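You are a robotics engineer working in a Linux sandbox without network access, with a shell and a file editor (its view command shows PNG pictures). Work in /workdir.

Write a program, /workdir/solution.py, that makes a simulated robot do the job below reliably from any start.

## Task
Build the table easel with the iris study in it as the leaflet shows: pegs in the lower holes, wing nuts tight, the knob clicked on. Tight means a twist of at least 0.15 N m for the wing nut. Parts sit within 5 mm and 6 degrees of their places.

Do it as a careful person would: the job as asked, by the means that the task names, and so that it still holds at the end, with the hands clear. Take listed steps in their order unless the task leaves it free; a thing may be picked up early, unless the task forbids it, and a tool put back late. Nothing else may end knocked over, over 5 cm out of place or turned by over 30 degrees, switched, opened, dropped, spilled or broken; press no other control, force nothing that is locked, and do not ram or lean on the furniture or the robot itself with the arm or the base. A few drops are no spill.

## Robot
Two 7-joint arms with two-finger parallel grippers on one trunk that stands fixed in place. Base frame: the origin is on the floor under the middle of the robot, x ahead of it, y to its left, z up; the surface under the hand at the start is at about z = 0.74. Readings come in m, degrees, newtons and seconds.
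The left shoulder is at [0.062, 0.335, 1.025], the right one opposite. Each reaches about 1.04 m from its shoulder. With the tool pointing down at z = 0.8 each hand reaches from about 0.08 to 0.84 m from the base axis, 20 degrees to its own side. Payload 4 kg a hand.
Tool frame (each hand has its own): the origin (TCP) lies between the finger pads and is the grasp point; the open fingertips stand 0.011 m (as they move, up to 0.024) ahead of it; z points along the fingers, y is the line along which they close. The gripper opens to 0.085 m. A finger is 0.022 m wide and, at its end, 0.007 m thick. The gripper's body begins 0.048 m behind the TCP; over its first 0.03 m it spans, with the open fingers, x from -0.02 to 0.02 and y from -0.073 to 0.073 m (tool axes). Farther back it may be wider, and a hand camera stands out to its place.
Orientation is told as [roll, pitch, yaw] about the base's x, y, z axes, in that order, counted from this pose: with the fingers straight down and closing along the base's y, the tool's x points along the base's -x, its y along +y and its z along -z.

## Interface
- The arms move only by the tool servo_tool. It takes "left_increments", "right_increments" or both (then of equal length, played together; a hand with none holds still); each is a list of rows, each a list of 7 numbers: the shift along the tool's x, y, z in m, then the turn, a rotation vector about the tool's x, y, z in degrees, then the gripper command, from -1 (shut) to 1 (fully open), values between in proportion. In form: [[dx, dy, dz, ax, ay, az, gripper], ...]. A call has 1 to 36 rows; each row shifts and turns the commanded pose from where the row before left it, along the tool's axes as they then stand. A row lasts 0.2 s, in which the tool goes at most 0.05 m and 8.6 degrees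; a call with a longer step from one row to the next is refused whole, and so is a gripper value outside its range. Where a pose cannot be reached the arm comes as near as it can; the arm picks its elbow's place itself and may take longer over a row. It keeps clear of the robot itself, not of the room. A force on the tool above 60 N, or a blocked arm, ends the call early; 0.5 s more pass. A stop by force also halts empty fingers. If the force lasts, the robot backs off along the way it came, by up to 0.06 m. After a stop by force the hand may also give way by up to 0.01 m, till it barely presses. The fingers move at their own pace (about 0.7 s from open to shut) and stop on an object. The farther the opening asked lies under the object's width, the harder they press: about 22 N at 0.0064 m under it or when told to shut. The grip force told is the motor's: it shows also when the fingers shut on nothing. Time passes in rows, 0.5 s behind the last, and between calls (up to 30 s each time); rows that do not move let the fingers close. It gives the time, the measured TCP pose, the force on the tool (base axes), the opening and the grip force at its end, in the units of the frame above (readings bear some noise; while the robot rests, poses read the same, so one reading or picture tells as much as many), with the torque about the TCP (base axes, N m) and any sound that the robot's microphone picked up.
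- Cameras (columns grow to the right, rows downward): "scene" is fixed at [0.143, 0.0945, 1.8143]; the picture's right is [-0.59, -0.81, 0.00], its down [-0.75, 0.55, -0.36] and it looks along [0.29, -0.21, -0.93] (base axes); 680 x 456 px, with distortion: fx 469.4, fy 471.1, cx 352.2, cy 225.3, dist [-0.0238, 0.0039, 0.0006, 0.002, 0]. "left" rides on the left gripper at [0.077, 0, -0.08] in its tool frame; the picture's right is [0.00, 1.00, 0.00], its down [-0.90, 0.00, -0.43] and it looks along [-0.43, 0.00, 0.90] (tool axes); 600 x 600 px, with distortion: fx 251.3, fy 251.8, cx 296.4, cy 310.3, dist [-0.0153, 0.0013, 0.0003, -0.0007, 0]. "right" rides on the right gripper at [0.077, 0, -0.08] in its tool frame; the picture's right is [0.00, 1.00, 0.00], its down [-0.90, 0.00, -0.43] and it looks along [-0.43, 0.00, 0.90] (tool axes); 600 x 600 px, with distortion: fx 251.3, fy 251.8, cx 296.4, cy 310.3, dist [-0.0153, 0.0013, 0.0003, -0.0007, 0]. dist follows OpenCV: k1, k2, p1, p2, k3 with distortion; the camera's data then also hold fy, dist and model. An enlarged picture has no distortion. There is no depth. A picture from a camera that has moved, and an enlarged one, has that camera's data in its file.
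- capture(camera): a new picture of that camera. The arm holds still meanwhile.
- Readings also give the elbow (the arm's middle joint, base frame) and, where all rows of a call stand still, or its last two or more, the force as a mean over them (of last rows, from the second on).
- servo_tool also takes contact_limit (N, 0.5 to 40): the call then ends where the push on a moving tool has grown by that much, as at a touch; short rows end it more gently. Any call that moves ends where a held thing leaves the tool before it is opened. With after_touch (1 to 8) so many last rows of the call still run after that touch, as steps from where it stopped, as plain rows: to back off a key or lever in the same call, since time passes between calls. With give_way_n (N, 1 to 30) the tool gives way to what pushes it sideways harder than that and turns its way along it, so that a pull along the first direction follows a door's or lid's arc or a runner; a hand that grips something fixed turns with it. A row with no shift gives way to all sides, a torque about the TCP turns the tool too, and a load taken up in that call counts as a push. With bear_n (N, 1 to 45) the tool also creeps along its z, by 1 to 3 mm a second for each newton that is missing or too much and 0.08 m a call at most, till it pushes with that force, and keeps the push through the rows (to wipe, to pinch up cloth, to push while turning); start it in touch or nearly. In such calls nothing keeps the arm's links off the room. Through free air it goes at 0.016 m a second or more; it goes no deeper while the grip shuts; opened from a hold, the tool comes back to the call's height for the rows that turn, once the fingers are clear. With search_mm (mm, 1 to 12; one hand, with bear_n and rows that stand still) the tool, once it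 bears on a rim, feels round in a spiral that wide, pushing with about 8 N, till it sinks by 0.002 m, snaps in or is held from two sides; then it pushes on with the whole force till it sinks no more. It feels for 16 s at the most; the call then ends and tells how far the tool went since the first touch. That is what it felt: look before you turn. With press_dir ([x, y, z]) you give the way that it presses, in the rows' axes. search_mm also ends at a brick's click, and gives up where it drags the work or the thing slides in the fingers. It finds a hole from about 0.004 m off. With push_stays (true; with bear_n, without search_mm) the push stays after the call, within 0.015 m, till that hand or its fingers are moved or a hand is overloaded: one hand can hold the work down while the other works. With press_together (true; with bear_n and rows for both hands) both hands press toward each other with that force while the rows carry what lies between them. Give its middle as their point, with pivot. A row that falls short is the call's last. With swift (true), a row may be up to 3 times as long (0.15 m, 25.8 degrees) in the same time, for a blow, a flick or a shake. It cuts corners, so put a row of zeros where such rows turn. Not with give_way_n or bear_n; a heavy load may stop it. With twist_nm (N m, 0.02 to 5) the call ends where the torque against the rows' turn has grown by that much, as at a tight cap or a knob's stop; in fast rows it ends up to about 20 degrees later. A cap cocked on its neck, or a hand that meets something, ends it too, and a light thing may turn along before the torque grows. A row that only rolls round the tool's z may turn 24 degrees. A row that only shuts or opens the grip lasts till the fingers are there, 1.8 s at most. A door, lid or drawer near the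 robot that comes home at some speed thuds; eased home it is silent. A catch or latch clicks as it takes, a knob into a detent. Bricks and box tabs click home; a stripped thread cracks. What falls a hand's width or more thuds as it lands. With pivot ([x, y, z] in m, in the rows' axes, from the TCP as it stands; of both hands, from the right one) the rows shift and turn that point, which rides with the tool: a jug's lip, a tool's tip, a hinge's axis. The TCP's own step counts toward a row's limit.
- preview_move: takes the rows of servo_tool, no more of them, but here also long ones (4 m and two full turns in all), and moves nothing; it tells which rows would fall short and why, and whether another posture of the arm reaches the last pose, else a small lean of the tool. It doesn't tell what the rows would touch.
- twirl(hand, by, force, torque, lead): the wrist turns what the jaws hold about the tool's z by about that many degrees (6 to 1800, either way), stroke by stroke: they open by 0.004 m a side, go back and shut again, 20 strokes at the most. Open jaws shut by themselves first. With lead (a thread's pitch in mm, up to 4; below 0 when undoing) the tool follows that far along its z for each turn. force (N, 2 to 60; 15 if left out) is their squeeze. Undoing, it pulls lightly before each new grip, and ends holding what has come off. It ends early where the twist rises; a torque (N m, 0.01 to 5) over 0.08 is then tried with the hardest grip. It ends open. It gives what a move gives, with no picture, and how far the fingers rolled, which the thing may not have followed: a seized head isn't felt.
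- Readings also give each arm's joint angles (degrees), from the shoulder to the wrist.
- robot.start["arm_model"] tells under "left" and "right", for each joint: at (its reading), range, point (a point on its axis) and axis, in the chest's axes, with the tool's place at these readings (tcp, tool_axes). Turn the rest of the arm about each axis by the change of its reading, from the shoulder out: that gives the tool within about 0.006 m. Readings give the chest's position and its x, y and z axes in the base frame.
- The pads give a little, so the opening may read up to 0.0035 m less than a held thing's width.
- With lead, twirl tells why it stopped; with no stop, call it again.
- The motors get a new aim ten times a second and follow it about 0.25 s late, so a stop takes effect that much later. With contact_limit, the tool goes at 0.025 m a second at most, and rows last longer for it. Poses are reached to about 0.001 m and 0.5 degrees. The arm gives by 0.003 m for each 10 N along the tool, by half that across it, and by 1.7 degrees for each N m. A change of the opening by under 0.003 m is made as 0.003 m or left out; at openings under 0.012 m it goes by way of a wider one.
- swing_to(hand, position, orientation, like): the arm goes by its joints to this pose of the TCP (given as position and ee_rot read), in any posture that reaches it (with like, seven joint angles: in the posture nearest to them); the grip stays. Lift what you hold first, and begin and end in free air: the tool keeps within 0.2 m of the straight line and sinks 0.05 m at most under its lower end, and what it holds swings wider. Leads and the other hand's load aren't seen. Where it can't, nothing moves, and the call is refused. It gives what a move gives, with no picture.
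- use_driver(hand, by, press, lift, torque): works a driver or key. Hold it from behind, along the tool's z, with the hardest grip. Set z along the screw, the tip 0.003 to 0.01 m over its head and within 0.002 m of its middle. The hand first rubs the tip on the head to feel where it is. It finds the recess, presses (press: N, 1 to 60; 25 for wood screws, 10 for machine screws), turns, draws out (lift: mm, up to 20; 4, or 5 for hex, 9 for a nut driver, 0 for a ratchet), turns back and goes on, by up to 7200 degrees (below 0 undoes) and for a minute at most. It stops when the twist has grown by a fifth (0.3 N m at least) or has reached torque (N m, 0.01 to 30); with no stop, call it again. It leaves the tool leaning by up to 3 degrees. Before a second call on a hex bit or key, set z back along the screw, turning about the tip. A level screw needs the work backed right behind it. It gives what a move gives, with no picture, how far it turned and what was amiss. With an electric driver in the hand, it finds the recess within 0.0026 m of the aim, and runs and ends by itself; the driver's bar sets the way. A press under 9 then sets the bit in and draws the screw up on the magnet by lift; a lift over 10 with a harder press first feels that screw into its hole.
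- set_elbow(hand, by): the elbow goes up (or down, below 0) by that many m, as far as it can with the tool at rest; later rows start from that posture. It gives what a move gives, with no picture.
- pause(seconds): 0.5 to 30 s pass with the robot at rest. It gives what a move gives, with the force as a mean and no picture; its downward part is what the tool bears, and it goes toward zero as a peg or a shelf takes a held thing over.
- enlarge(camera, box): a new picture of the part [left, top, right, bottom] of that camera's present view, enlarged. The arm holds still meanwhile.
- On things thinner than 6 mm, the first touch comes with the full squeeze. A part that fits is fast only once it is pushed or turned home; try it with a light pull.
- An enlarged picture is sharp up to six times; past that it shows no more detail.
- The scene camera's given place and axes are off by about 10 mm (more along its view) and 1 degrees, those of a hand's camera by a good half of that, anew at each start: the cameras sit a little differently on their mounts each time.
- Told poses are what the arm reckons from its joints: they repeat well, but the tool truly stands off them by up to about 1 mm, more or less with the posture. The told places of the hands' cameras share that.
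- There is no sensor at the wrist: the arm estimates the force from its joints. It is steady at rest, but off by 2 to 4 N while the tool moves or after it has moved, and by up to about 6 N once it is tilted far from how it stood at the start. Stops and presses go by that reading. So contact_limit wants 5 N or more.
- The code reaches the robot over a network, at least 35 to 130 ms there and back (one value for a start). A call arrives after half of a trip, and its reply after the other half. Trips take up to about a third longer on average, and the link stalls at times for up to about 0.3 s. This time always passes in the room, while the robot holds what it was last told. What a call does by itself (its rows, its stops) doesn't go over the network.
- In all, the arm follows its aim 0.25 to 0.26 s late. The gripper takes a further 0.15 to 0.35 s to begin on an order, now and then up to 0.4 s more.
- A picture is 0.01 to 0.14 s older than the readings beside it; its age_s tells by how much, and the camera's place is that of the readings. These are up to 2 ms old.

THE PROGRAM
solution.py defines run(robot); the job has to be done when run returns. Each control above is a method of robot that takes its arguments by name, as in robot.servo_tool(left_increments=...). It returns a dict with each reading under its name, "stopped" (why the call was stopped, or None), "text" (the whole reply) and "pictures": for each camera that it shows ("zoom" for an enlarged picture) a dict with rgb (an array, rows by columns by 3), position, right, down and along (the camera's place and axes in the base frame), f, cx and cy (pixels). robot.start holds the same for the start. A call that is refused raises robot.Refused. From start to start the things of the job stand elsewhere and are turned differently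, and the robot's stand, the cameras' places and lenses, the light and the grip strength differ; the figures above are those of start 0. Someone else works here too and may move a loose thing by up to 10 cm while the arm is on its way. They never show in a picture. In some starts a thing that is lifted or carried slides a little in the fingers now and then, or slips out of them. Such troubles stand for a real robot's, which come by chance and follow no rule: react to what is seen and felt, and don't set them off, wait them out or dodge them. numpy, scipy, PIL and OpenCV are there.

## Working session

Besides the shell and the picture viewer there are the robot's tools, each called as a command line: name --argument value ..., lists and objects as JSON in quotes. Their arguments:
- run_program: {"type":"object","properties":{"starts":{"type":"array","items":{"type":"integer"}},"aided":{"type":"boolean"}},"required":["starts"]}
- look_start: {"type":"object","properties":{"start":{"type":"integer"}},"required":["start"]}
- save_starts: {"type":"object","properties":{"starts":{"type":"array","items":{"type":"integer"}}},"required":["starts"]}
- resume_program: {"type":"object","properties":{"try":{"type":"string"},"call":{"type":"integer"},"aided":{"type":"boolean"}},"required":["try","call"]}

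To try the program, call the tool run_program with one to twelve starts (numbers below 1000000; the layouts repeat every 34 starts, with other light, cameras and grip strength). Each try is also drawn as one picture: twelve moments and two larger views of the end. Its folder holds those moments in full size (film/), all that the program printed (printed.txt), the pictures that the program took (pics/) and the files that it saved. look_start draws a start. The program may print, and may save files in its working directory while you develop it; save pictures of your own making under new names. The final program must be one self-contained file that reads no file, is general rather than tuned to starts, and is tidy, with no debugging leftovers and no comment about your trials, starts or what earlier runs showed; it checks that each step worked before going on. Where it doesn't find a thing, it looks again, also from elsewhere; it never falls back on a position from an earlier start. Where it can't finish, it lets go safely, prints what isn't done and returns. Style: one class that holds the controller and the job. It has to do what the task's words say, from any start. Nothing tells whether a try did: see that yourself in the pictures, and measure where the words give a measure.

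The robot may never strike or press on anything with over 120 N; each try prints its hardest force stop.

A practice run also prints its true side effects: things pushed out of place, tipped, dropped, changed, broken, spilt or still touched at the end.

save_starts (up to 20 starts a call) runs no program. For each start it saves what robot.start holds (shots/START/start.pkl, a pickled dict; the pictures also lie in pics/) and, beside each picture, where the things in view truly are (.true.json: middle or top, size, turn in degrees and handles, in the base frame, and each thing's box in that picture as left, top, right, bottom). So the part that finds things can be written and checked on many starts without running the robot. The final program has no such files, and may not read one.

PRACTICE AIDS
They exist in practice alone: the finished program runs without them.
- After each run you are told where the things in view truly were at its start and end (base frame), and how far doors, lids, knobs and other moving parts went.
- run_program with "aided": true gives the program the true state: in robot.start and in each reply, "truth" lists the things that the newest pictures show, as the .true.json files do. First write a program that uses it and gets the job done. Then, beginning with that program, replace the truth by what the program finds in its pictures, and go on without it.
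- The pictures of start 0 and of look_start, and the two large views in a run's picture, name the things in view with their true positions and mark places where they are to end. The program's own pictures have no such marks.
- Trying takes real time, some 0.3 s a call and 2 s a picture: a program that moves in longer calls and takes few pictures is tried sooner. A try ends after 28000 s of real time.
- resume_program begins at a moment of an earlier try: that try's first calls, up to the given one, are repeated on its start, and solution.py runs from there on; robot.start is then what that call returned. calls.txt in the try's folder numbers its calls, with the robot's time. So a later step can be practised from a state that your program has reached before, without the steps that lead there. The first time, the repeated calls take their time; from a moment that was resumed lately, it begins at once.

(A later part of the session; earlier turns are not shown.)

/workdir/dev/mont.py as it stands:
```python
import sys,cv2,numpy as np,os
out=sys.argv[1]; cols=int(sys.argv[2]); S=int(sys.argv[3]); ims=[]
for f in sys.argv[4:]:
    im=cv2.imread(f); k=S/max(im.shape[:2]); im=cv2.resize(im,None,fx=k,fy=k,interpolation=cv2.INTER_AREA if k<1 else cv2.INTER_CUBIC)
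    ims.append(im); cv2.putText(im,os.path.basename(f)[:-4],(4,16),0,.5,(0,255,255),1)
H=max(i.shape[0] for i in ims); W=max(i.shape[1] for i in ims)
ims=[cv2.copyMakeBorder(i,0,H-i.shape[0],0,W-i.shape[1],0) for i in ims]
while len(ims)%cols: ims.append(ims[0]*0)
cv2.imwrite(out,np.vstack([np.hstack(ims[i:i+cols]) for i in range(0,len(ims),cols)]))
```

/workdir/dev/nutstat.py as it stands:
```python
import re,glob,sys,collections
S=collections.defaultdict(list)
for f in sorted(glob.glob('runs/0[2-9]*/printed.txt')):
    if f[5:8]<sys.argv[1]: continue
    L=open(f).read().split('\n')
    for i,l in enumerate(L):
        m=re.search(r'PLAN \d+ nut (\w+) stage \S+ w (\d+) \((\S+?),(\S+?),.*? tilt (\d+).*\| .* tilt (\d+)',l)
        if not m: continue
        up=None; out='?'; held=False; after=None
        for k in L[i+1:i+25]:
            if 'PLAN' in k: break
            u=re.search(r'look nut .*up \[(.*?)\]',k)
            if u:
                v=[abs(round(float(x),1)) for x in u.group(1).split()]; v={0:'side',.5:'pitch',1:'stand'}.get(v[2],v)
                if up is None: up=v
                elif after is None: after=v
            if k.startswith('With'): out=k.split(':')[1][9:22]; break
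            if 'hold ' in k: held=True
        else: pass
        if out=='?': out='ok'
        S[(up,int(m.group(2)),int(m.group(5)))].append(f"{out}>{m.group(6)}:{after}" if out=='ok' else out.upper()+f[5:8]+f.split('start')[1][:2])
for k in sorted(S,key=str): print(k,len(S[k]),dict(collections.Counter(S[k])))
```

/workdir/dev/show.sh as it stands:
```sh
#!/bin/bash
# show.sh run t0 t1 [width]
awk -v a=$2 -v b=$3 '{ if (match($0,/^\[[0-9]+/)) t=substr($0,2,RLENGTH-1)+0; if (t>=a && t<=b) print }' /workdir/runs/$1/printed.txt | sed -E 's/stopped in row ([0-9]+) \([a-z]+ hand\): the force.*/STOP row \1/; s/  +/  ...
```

View /tmp/m.png

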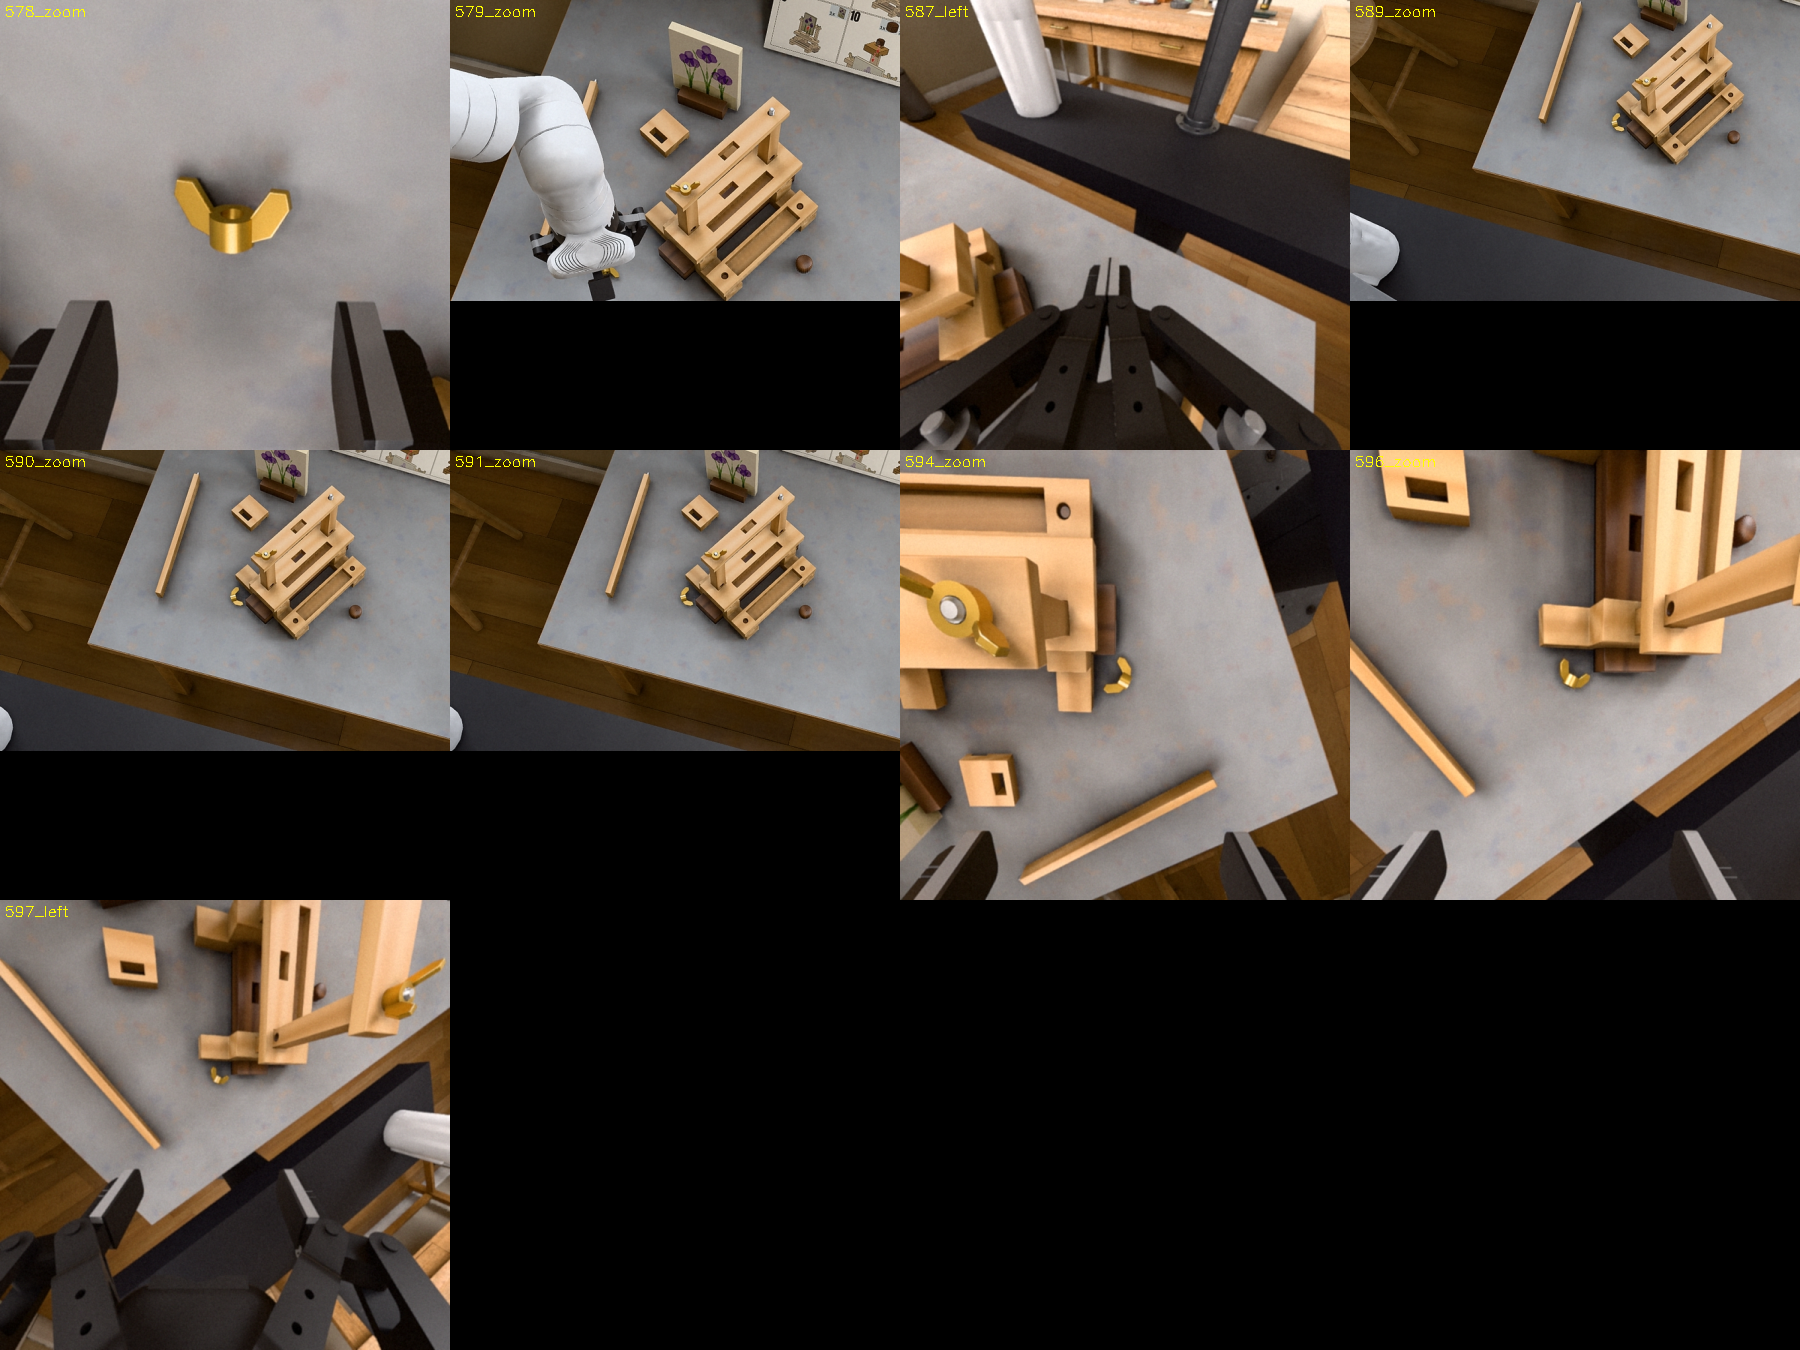

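```bash
cd /workdir; python3 dev/nutstat.py 044; dev/show.sh 048_start68 760 930 200 | grep -v "swing\|detect\|LOSE\|OFF" | cut -c1-190 | head -50
```

```text
('pitch', 34, 15) 13 {'ok>46:side': 6, ' IS NOT WHERE04627': 5, 'IS NOT WHERE 04627': 1, 'DID NOT COME 04627': 1}
('pitch', 34, 30) 2 {'ok>1:side': 2}
('side', 34, 0) 49 {'ok>58:stand': 37, 'ok>0:side': 4, 'SLIPPED OUT O04512': 1, 'IS NOT WHERE 04624': 1, 'IS NOT WHERE 04627': 1, 'DID NOT COME 04627': 1, 'HAS TIPPED IN04868': 1, 'DID NOT COME 04868': 1, 'SLIPPED OUT O04868': 1, 'HAS TIPPED IN04872': 1}
('side', 34, 15) 12 {'ok>15:side': 6, 'DID NOT COME 04515': 1, 'SLIPPED OUT O04626': 1, 'DID NOT COME 04626': 1, 'IS NOT WHERE 04627': 1, 'HAS TO BE TAK04627': 1, 'ok>15:pitch': 1}
('side', 34, 30) 23 {'ok>30:side': 4, 'DID NOT COME 04510': 2, 'HAS TIPPED IN04512': 1, 'ok>28:stand': 9, 'DID NOT COME 04628': 1, 'HAS TIPPED IN04868': 1, 'DID NOT COME 04869': 1, 'DID NOT COME 04870': 2, 'DID NOT COME 04874': 2}
('side', 34, 60) 10 {'ok>30:stand': 2, 'HAS TIPPED IN0443/': 1, 'HAS TIPPED IN0448/': 1, 'HAS TIPPED IN04510': 1, 'DID NOT COME 04514': 1, 'SLIPPED OUT O04514': 1, 'HAS TIPPED IN04514': 1, 'HAS TIPPED IN04515': 1, 'SLIPPED OUT O0459/': 1}
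('side', 9, 30) 5 {'ok>30:side': 5}
('stand', 13, 0) 5 {'IS NOT WHERE 04627': 4, 'ERS MET SOMET04627': 1}
('stand', 34, 30) 6 {'DID NOT COME 0443/': 1, 'ok>30:stand': 4, 'DID NOT COME 0448/': 1}
[763 #435] look nut mark 0.82 True share 0.75 scores [36, 36, 36, 36, 36, 13] up [-0. 0.86 -0.52] moved [0.39 0.14] 0.37 true [0.34 -0.75 0.3 ]
[773 #442] hold True 165 0.79 slid [-1.53 0.15 0.12] [-0.33 2.37 0.33] true [0.15 -1.15 1.44]
[779 #447] look nut mark 0.92 True share 0.88 scores [26, 25, -9, 47, 28, 7] up [0. 1. 0.] moved [4.4 -1.14] 0.02 true [-0.21 -1.05 -0.5 ]
[779 #447] PLAN 11 nut left stage 1.13 w 34 (0.336,0.037,0.764) tilt 0 dir -149 camup 0.0 | (0.346,0.043,0.764) tilt 58 dir -150 camup 0.8 cpu 0.08
[782 #449] look nut mark 0.93 True share 0.91 scores [52, -4] up [0. 1. -0.] moved [-0.06 -0.36] 0.14 true [-0.13 -0.7 -0.5 ]
With 11 parts in place: the nut has tipped in the fingers.
[796 #458] hold True 74 0.47 slid [-8.58 0.26 8.51] [0.02 -11.23 -0.18] true [-3.32 -3. 3.25]
[801 #460] ['push', 'push'] F [0.3 1.8 2.5] STOP row 4
[802 #461] ['push', 'push'] F [0. 0.7 1. ] STOP row 2
[802 #461] push lay left 7.11 F [0. 0.7 1. ]
[805 #464] look nut mark 0.05 True share 0.08 scores [-41, -41, -34, -43, -44, -39] up [0. 1. -0.] moved [2.4 0.67] 0.5 true [30.84 6.8 -0.5 ]
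With 11 parts in place: the nut is not where it was.
[809 #467] PLAN 11 nut left stage 5.94 w 34 (0.380,0.053,0.766) tilt 30 dir -164 camup 0.5 | (0.335,0.041,0.768) tilt 1 dir -10 camup -0.0 cpu 0.13
[813 #469] look nut mark 0.69 True share 0.69 scores [25, 26, -15, -6, 27, -4] up [0. 0.86 -0.52] moved [0.24 -0.11] 0.34 true [-0.09 -1.12 0.3 ]
[823 #476] hold True 216 0.79 slid [0.51 0.27 -0.73] [0.15 -8.22 -2.69] true [0.22 -1.16 -0.14]
[826 #478] ['push', 'push'] F [-0.6 0.3 0.2] STOP row 4
[826 #478] push lay left 1.79 F [-0.6 0.3 0.2]
[829 #481] look nut mark 0.93 True share 0.89 scores [54, -12] up [0. 1. 0.] moved [-0.93 -1.77] 0.38 true [0.82 -0.73 -0.5 ]
[829 #481] PLAN 11 nut left stage 2.24 w 34 (0.344,0.038,0.764) tilt 0 dir -2 camup 0.0 | (0.346,0.043,0.764) tilt 58 dir -150 camup 0.8 cpu 0.07
[836 #483] look nut mark 0.91 True share 0.85 scores [49, 1] up [0. 1. 0.] moved [-0.57 -0.06] 0.41 true [1.37 -0.74 -0.5 ]
With 11 parts in place: the nut did not come between the fingers.
[846 #489] push <genexpr> left 7.59 F [0.5 -0.1 0.1]
[849 #491] PLAN 11 nut right stage 4.06 w 34 (0.294,0.038,0.766) tilt 30 dir -14 camup 0.5 | (0.346,0.043,0.768) tilt 28 dir -150 camup -0.5 cpu 0.08
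[869 #497] look nut mark 0.9 True share 0.83 scores [47, -4] up [0. 1. 0.] moved [0.39 2.99] 14.17 true [0.17 -0.65 -0.5 ]
[877 #502] ['advance', 'pick', 'run_through'] F [0.6 0.1 -3.1] stopped in row 4 (right hand): the held thing left the tool; the comma [] []
With 11 parts in place: the nut has tipped in the fingers.
[883 #507] hold False 25 0.16 slid [0. 0. 0.] [0. 0. 0.] true [3.7 5.71 -13.35]
[887 #509] ['push', 'push'] F [1.2 0.2 -0.3] STOP row 3
[888 #510] ['push', 'push'] F [0.4 -0.3 -0.5] STOP row 2
[888 #510] push lay left 15.98 F [0.4 -0.3 -0.5]
[891 #513] look nut mark 0.0 False share 0.51 scores [-16, -15, -20, -7, -14, 9] up [-0. 0.86 -0.52] moved [0.44 -0. ] 18.14 true [0.99 0.09 0.3 ]
[891 #513] PLAN 11 nut left stage 5.29 w 34 (0.289,0.040,0.766) tilt 15 dir 168 camup 0.3 | (0.344,0.042,0.768) tilt 46 dir -150 camup 0.7 cpu 0.1
[901 #516] look nut mark 0.84 True share 0.78 scores [41, 41, 41, 3, -24, 20] up [-0. 0.86 -0.52] moved [0.36 0.17] 6.35 true [0.4 -0.9 0.3]
[911 #523] hold True 167 0.79 slid [-1.94 0.21 0.05] [-0.03 2.16 0.03] true [-1.12 -0.71 1.23]
[917 #528] look nut mark 0.8 True share 0.7 scores [27, 27, -20, 28, 27, 7] up [0. 1. 0.] moved [0.42 -0.94] 0.97 true [-0.46 -1.59 -0.5 ]
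[917 #528] PLAN 11 nut left stage 1.11 w 34 (0.337,0.036,0.764) tilt 0 dir -155 camup 0.0 | (0.346,0.043,0.764) tilt 58 dir -150 camup 0.8 cpu 0.08
[920 #530] look nut mark 0.93 True share 0.9 scores [51, 1] up [-0. 1. -0.] moved [-0.03 -0.16] 0.98 true [-0.36 -1.57 -0.5 ]
[930 #536] ['bring', 'travel', 'run_through'] F [0.1 -0.1 0.9] stopped in row 9 (left hand): the held thing left the tool; the comman [] []
```

```bash
cd /workdir; sed -n '449,458p;483,490p;530,537p' runs/048_start68/calls.txt | cut -c1-200; ls runs/048_start68/f0449* runs/048_start68/f0458* ; python3 dev/mont.py /tmp/m.png 4 450 runs/048_start68/f0449_look_nut.jpg runs/048_start68/f0458_hold_nut.jpg runs/048_start68/f0483_look_nut.jpg runs/048_start68/f0497_look_nut.jpg runs/048_start68/f0507_hold_nut.jpg runs/048_start68/f0523_hold_nut.jpg runs/048_start68/f0530_look_nut.jpg $(ls runs/048_start72/f*hold_nut.jpg | head -5); sed -n 1,60p src/b_arm.py
```

```text
449 781.7 s enlarge
450 781.9 s enlarge
451 783.9 s servo_tool
452 785.9 s servo_tool
453 787.5 s servo_tool
454 789.1 s servo_tool
455 791.8 s servo_tool
456 793.4 s pause
457 796.5 s servo_tool
458 796.6 s enlarge
483 836.5 s enlarge
484 836.7 s enlarge
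485 838.6 s servo_tool
486 840.7 s servo_tool
487 842.1 s servo_tool
488 844.4 s servo_tool
489 846.0 s servo_tool
490 848.6 s servo_tool
530 919.6 s enlarge
531 919.8 s enlarge
532 921.6 s servo_tool
533 923.6 s servo_tool
534 925.5 s servo_tool
535 927.1 s servo_tool
536 929.6 s servo_tool
537 931.2 s pause
runs/048_start68/f0449_look_nut.jpg
runs/048_start68/f0458_hold_nut.jpg


# ---------------------------------------------------------------- the arms

def spins(axis, angles):
    """Rotation matrices about y or z, for an array of angles in radians."""
    c, s, zero, one = np.cos(angles), np.sin(angles), np.zeros_like(angles), np.ones_like(angles)
    rows = (c, zero, s, zero, one, zero, -s, zero, c) if axis == 'y' else (c, -s, zero, s, c, zero, zero, zero, one)
    return np.stack(rows, -1).reshape(np.shape(angles) + (3, 3))


def make_arm(model, chest):
    """The arm's measures when it stands straight up, its joints turning about z and y by turns."""
    back, points, axes = np.eye(4), [], []
    for at, point, axis in zip(model['at'], model['point'], model['axis']):
        points.append(apply(back, point))
        axes.append(back[:3, :3] @ axis)
        back = about(points[-1], turn(axes[-1], -at)) @ back
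    tool = back @ frame(np.array(model['tool_axes']).T, model['tcp'])
    tool[:3, :3] = np.round(tool[:3, :3])
    return Record(shoulder=chest + (points[0][0], points[0][1], points[1][2]), range=np.array(model['range'], float),
                  signs=np.sign([a[2 - i % 2] for i, a in enumerate(axes)]), tool=tool[:3, :3],
                  offsets=(points[2][1] - points[0][1], points[4][1] - points[2][1]),
                  lengths=(points[3][2] - points[1][2], points[5][2] - points[3][2], tool[2, 3] - points[5][2]))


def forward(arm, joints):
    """Tool poses, elbows and wrists for an array of joint angles."""
    q = np.radians(np.asarray(joints, float) * arm.signs)
    upper = spins('z', q[..., 0]) @ spins('y', q[..., 1])
    rolled = upper @ spins('z', q[..., 2])
    fore = rolled @ spins('y', q[..., 3])
    hand = fore @ spins('z', q[..., 4]) @ spins('y', q[..., 5]) @ spins('z', q[..., 6])
    elbow = arm.shoulder + upper @ (0, arm.offsets[0], arm.lengths[0])
    wrist = elbow + rolled[..., 1] * arm.offsets[1] + fore[..., 2] * arm.lengths[1]
    pose = np.zeros(q.shape[:-1] + (4, 4))
    pose[..., :3, :3], pose[..., :3, 3], pose[..., 3, 3] = hand @ arm.tool, wrist + hand[..., 2] * arm.lengths[2], 1
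    return pose, elbow, wrist


ARM_ROLLS = np.arange(-120.0, 121.0, 20.0)


def postures(arm, poses, rolls=ARM_ROLLS):
    """Joint angles [pose, posture, joint] for each roll of the upper arm and both ways of the wrist; NaN if none."""
    (a, b), (upper, fore, hand) = arm.offsets, arm.lengths
    to = (poses[:, :3, 3] - poses[:, :3, 2] * hand - arm.shoulder)[:, None]
    q3 = np.radians(rolls * arm.signs[2])[None] + np.zeros((len(poses), 1))
    c3, s3 = np.cos(q3), np.sin(q3)
    with np.errstate(invalid='ignore'):
        rest = (to ** 2).sum(2) - a * a - b * b - upper ** 2 - fore ** 2 - 2 * a * b * c3
        q4 = np.arctan2(a * s3, upper) + arm.signs[3] * np.arccos(rest / (2 * fore * np.hypot(upper, a * s3)))
        x, y = fore * np.sin(q4) * c3 - b * s3, a + fore * np.sin(q4) * s3 + b * c3
        z = upper + fore * np.cos(q4)
        q2 = np.arccos(to[..., 2] / np.hypot(x, z)) - np.arctan2(x, z)
    q1 = np.arctan2(to[..., 1], to[..., 0]) - np.arctan2(y, np.cos(q2) * x + np.sin(q2) * z)
    base = spins('z', q1) @ spins('y', q2) @ spins('z', q3) @ spins('y', q4)
    m = base.swapaxes(-1, -2) @ (poses[:, None, :3, :3] @ arm.tool.T)
    q5, q7 = np.arctan2(m[..., 1, 2], m[..., 0, 2]), np.arctan2(m[..., 2, 1], -m[..., 2, 0])
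    q6 = np.arccos(np.clip(m[..., 2, 2], -1, 1))
```

View /tmp/m.png

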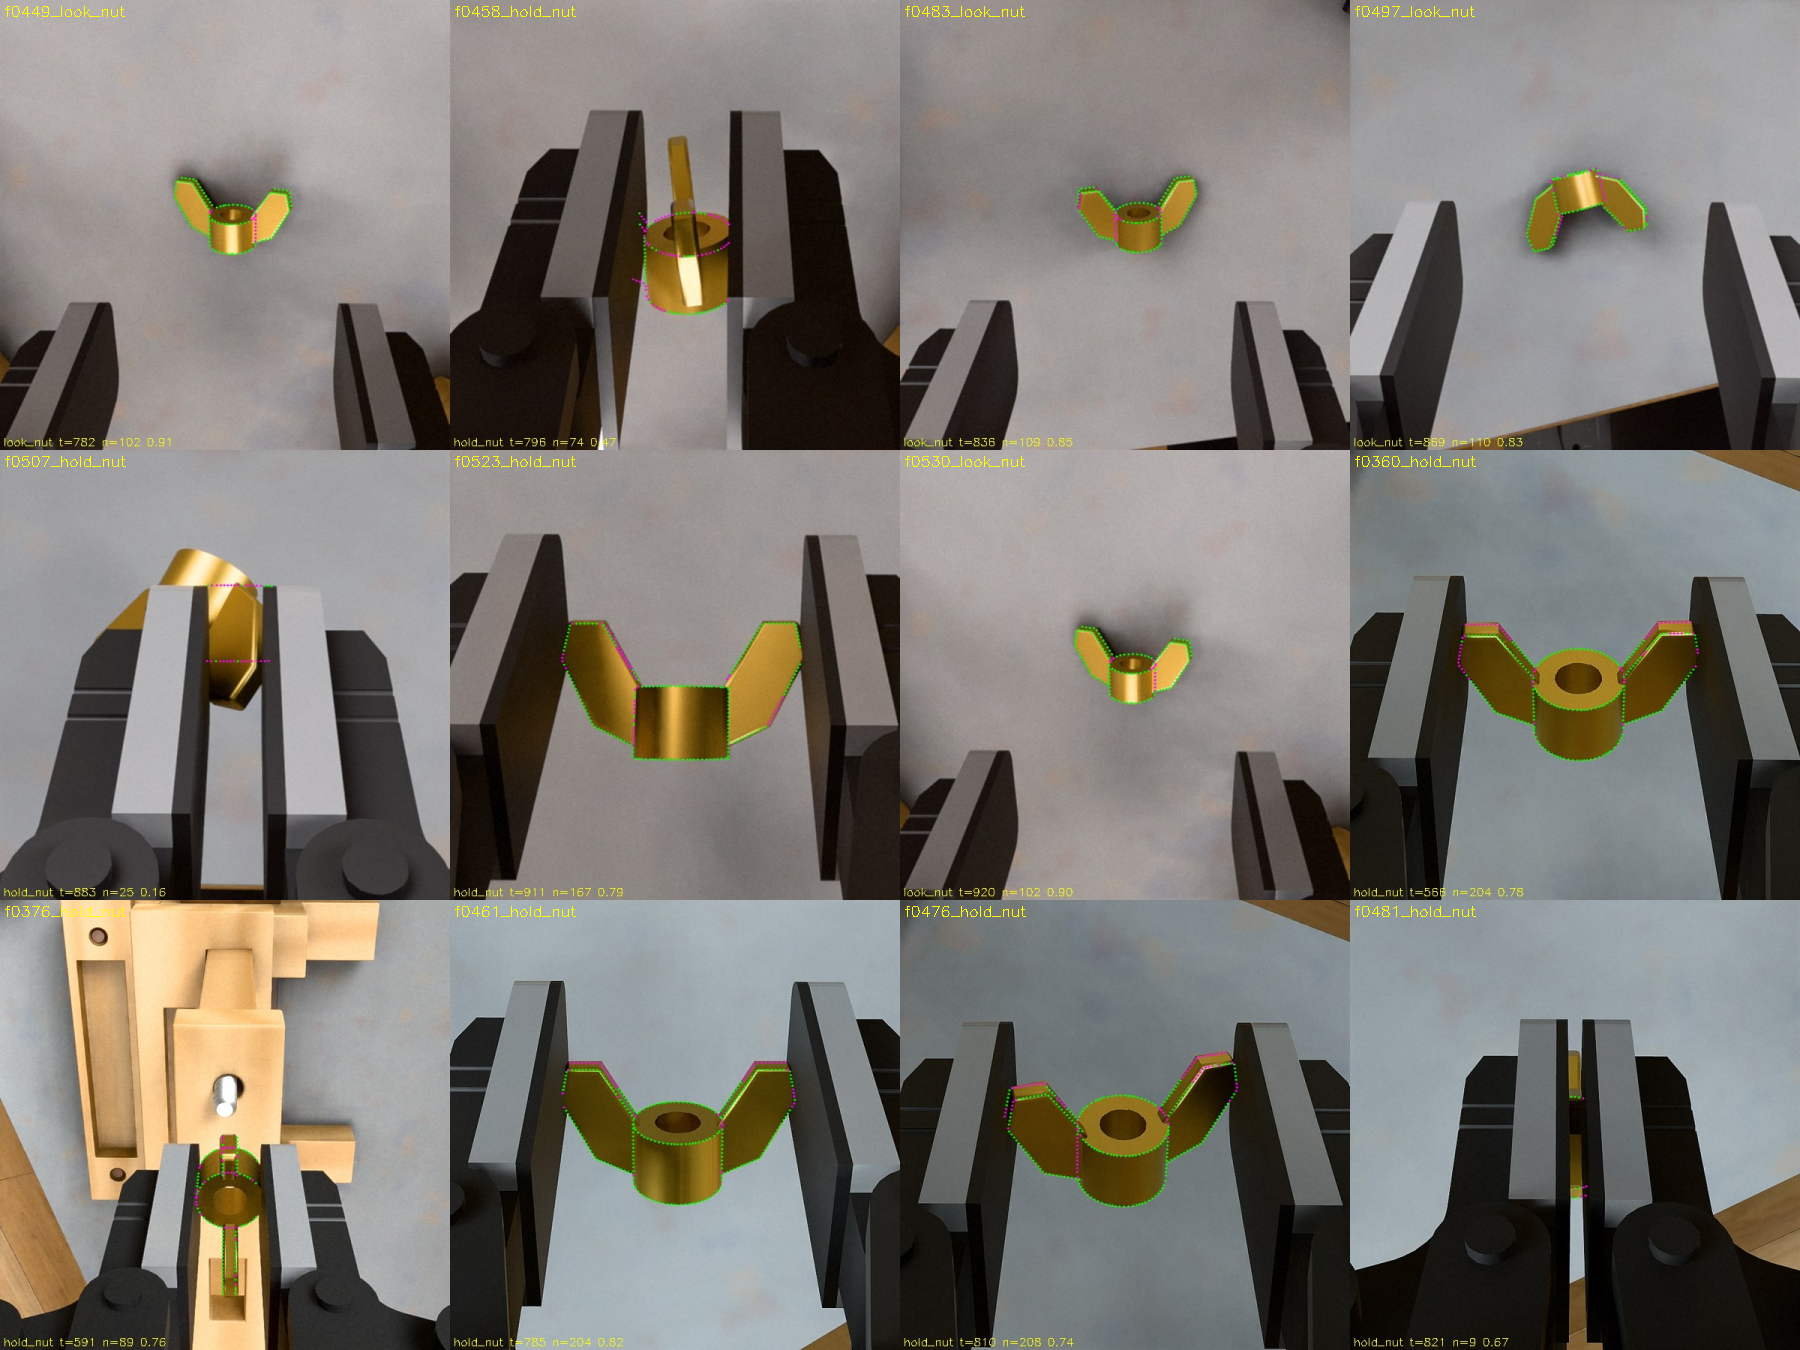

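```bash
cd /workdir; ls; wc -l src/*; cat build.sh; cat src/m_class.py
```

```text
build.sh
dev
old
pics
runs
shots
solution.py
src
start0
   199 src/a_geom.py
   205 src/b_arm.py
   184 src/c_vision.py
   205 src/d_parts.py
   210 src/e_find.py
   113 src/m_class.py
   204 src/n_move.py
   459 src/o_plan.py
   106 src/p_look.py
    96 src/q_calib.py
   255 src/r_survey.py
   653 src/s_handle.py
   125 src/t_job.py
  3014 total
#!/bin/bash
# usage: build.sh [dev files...]
cd /workdir; cat src/[a-z]_*.py "$@" > solution.py; python3 -c "import ast;ast.parse(open('/workdir/solution.py').read())"; wc -l solution.py


# ---------------------------------------------------------------- the job

class Trouble(Exception):
    """A step went amiss and has to be thought out anew."""


def first_of(things):
    return next(filter(None, things), None)


def slant_cost(tools, unlike=()):
    """What it costs to look with the tool in each of these poses; it has to be turned well away from those unlike."""
    alike = [any(apart(tool, pose)[1] < 80 for pose in unlike) for tool in tools]
    return np.where(alike, np.inf, np.degrees(np.arccos(np.clip(-tools[:, 2, 2], -1, 1))) / 25)


WIDE_OPEN = 0.085
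LIFT = 0.07
FLOOR_ROOM = 0.0007
GRAZE = 0.0025
TOUCH = 6.0
PATIENCE = 45
OUT_OF_REACH = 'its way is out of reach'
HANDY = np.array([0.47, -0.05])
CAMERA = frame(Rotation.from_matrix([[0, -0.902, -0.431], [1, 0, 0], [0, -0.431, 0.902]]).as_matrix(), (0.077, 0, -0.08))
CAMERA_PLAY = (2, 2, 2, 0.3, 0.3, 0.3)
EASEL_ROOM = np.array([block(214, 54, (0, 28)), block(180, (-88, 78), (0, 52))])
RACK = block(72, 52, (-6, 13))
RACK_FLOOR = 0.006
CHEST = block((-150, 155), 920, (780, 905))
POLE = block(80, 80, (905, 1900))

# The places beside its measured middle where a seat may truly lie.
OFFSETS = plane_grid(np.zeros(3), 0.00301, 0.0001)[..., :2]

# How high, in mm, the ledge's two holes are over the uprights' tops: at first, with one end in, and with both.
LEDGE_SLANTS = ((3, 10), (-5, 3), (-9, -4.5))

# A foot that catches above this height is off along the sole; one that catches below it, across the sole.
NOTCH_CATCH = 0.0142

# The pads turn a wing nut as paddles, one on each wing; their squeeze times 0.055 m is the twist.
PADDLE_OPENING = 0.017
CLEAR_OF_WINGS = 0.044
PADDLE_HEIGHT = 0.2045
TIGHT_SQUEEZE = 4.8
TIGHT_HEIGHT = 0.202
KNOB_TOP = 0.273

# A fingertip that pushes a peg home rises from a dip, to lift the peg's head, to a point past its end; all in mm.
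PEG_DIPS = (8, 6, 4.5, 2.5)
PEG_PAST = (0, 2, 2)


class EaselBuilder:
    """Drives the robot and builds the easel.

    parts lists the parts in the order of the leaflet; the first so many that are done stand in
    the easel, whose frame is the site. A part that has to be looked for has no pose.
    """

    def __init__(self, robot):
        self.robot, self.reply = robot, robot.start
        chest = np.array(robot.start['chest position'])
        self.hands = [Record(name=name, arm=make_arm(robot.start['arm_model'][name], chest), opening=WIDE_OPEN,
                             load=None, hold=None, width=0.0, origin=None, escape=[], mount=np.eye(4), doubt=1.0,
                             pictures=0) for name in ('left', 'right')]
        for hand in self.hands:
            hand.aim = self.tool(hand)
            hand.lens = make_view(robot.start['pictures'][hand.name], hand.name)
            hand.camera = inverse(hand.aim) @ hand.lens.told
        self.scene = make_view(robot.start['pictures']['scene'], 'scene')
        self.scene_mount = np.eye(4)
        self.height = 0.74
        self.middle = on_plane(self.scene, self.scene.centre, self.height)
        head = block(140, 140, 140) + self.scene.told[:3, 3, None]
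        self.fixtures = {'robot': placed(np.array([CHEST, POLE, head]), np.eye(4))[0]}
        self.table = self.site = self.reserved = self.cover = None
        self.parts = [Record(name=step.name, sort=KINDS[step.name], pose=None, last=self.middle, shunned=[],
                             hemmed=(None, False), room=np.zeros((0, 5, 3)), layings=0, shoves=0, fast=step.name not in ('nut', 'knob')) for step in LEAFLET]
        self.done, self.mirages, self.ghosts = 0, [], []
        self.clicked, self.unsure, self.spent = False, None, [0] * (len(LEAFLET) + 1)
        self.random = np.random.default_rng(1)

    def built(self):
        return self.parts[:self.done]

    def loose(self):
        return [part for part in self.parts[self.done:] if part.pose is not None]

    def missing(self):
        return [part for part in self.parts if part.pose is None]

    def number(self, part):
        return next(i for i, each in enumerate(self.parts) if each is part)

    @staticmethod
    def centre(part):
        return apply(part.pose, part.sort.form.middle)

    def lose(self, part):
        """Takes a part for missing; till the next search is over, the arms keep out of where it stood on the table."""
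        if part.pose is not None:
            hull = hull_at(part.sort, part.pose)
            self.ghosts += [hull] * bool(lowest(hull[None])[0] < self.height + 0.01)
            part.last, part.pose, part.layings = self.centre(part), None, 0

    def disbelieve(self, part):
        """Takes a part for lost; whatever looks like it in the same place counts for less from now on."""
        self.mirages.append((part.name, self.centre(part)))
        self.lose(part)
```

```bash
cd /workdir; cat src/t_job.py
```

```text
    # ------------------------------------------------------------ the job

    def advance(self):
        """Does the next thing that brings the easel on."""
        part = next((part for part in self.built()[::-1] if not part.fast), None)
        if part:
            self.unsure = part
            {'nut': self.tighten, 'knob': self.click_on, 'peg': self.push_home}[part.name](part)
            self.unsure = None
            return
        name = LEAFLET[self.done].name
        if any(part.last is not None for part in self.missing()) or all(part.name != name for part in self.loose()):
            self.search()
        if all(part.name != name for part in self.loose()):
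            self.spent[self.done] += PATIENCE // 4
            self.unsure = self.done and next(part for part in self.missing() if part.name == name)
            for part in self.loose():
                self.lose(part)
            raise Trouble(f'the {name} is not to be found')
        if self.site is None:
            self.choose_site()
            return
        move = self.plan()
        if move.tool is None:
            self.shove(move)
            return
        (self.hand_over if move.giving else self.pick)(move)
        if move.step and self.done:
            self.clicked, self.unsure = False, move.part
            self.seat(move)
            self.unsure = None
        else:
            self.lay(move.hand, move.goal, move.tool, move.place, move.lean)
            if move.step:
                self.enter(move.part)
                self.site = move.part.pose
        move.part.shunned = []

    def back_off(self):
        """Draws the hands out of where they are, and lays what they hold back where it came from."""
        for hand in sorted(self.hands, key=lambda hand: hand.load is not None):
            way, hand.escape = hand.escape, []
            if way and hand.load is None and self.reading(hand, 'gripper_force') > 1:
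                self.set_jaws(hand, self.reading(hand, 'opening') + FINGER_ROOM)
            if not all(self.push(hand, pose) < 0.012 for pose in way) and hand.load is not None:
                part = hand.load
                self.let_go(hand, -LIFT * hand.aim[:3, 2])
                self.lose(part)
            if hand.load is not None:
                self.lay(hand, hand.origin.pose, hand.origin.grasp, hand.origin.joints)

    def set_down(self, hand):
        """Lowers what a hand still holds till it touches, and lets go of it there."""
        if hand.load is not None:
            self.push(hand, moved(hand.aim, (self.height - hand.aim[2, 3]) * UP))
            self.let_go(hand, LIFT * UP)

    def relocate(self, views):
        """Finds the easel in the views, wherever near its site it has been shoved; tells how well it shows."""
        spots = plane_grid(self.site[:3, 3], 0.12, 0.003).reshape(-1, 3)
        yaws, starts = heading(self.site[:3, 0]) + np.arange(-36, 37, 1.5), []
        for view, (part, step) in itertools.product(views, zip(self.built()[:3], LEAFLET)):
            stuff = foreground(view, part.sort.tone, (), self.height)
            places = best_places(view, stuff, outline_of(part.sort, step.seat), spots, yaws, 2)
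            starts += [inverse(self.site) @ place for place, _ in places]
        self.level()
        return self.refit(views, self.built(), self.site, (4, 4, 1, 0, 0, 3), starts, 0.006).share

    def review(self):
        """Looks at the easel from two sides, to tell whether its last part has left it or the next has fallen in."""
        height = max(self.centre(part)[2] for part in self.built())
        views = self.look_around(self.hands, np.array([*self.site[:2, 3], (height + self.height) / 2]), 0.3, [(20, 40)] * 2)
        last, doubted, self.unsure = self.built()[-1], self.unsure, None
        for peg in self.parts[PEGS] if self.done > RAIL else ():
            peg.fast = False
        if not views:
            return
        checked = last.fast and (last is doubted or not last.sort.small and self.number(doubted) >= self.done)
        if self.relocate(views) < 0.5 and self.done == 1:
            self.strike_off(last)
            self.site = None
        elif self.done > 1 and checked and not self.is_seated(views):
            self.strike_off(last)
        elif self.done < len(LEAFLET) and doubted.pose is None and doubted.name == LEAFLET[self.done].name:
            step, nut = LEAFLET[self.done], doubted.name == 'nut'
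            doubted.pose = self.target(step) @ step.seat
            starts = [turn('z', angle) for angle in range(15, 180, 15) if nut]
            result = self.refit(views, [doubted], doubted.pose, PLAY[step.name], starts, 0.003)
            if result.count > 20 and result.share > (0.3 if nut and doubted.last is None else 0.65):
                doubted.last = None
                self.enter(doubted)
            else:
                doubted.pose = None

    def is_finished(self):
        return self.done == len(LEAFLET) and all(part.fast for part in self.parts)

    def build(self):
        """Builds the easel; after a trouble it backs off, looks again and goes on, as long as its patience lasts."""
        tasks = [self.survey]
        while (tasks or not self.is_finished()) and max(self.spent) < PATIENCE:
            task = tasks.pop(0) if tasks else self.advance
            self.spent[self.done] += 1
            try:
                task()
            except Exception as trouble:
                print(f'With {self.done} parts in place: {trouble}.')
                tasks = [self.back_off] + [self.survey] * ('unseen' in self.fixtures) + [self.review] * bool(self.unsure)

    def finish(self):
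        """Lets go of everything, clears the hands away and tells what is not done."""
        for hand, task in itertools.product(self.hands, (lambda _: self.back_off(), self.set_down, self.park)):
            try:
                task(hand)
            except Exception as trouble:
                print(f'While clearing away: {trouble}.')
        undone = [part.name for number, part in enumerate(self.parts) if number >= self.done or not part.fast]
        print('Not done: ' + ', '.join(undone) + '.' if undone else 'The easel is built.')


def run(robot):
    builder = EaselBuilder(robot)
    builder.build()
    builder.finish()
```

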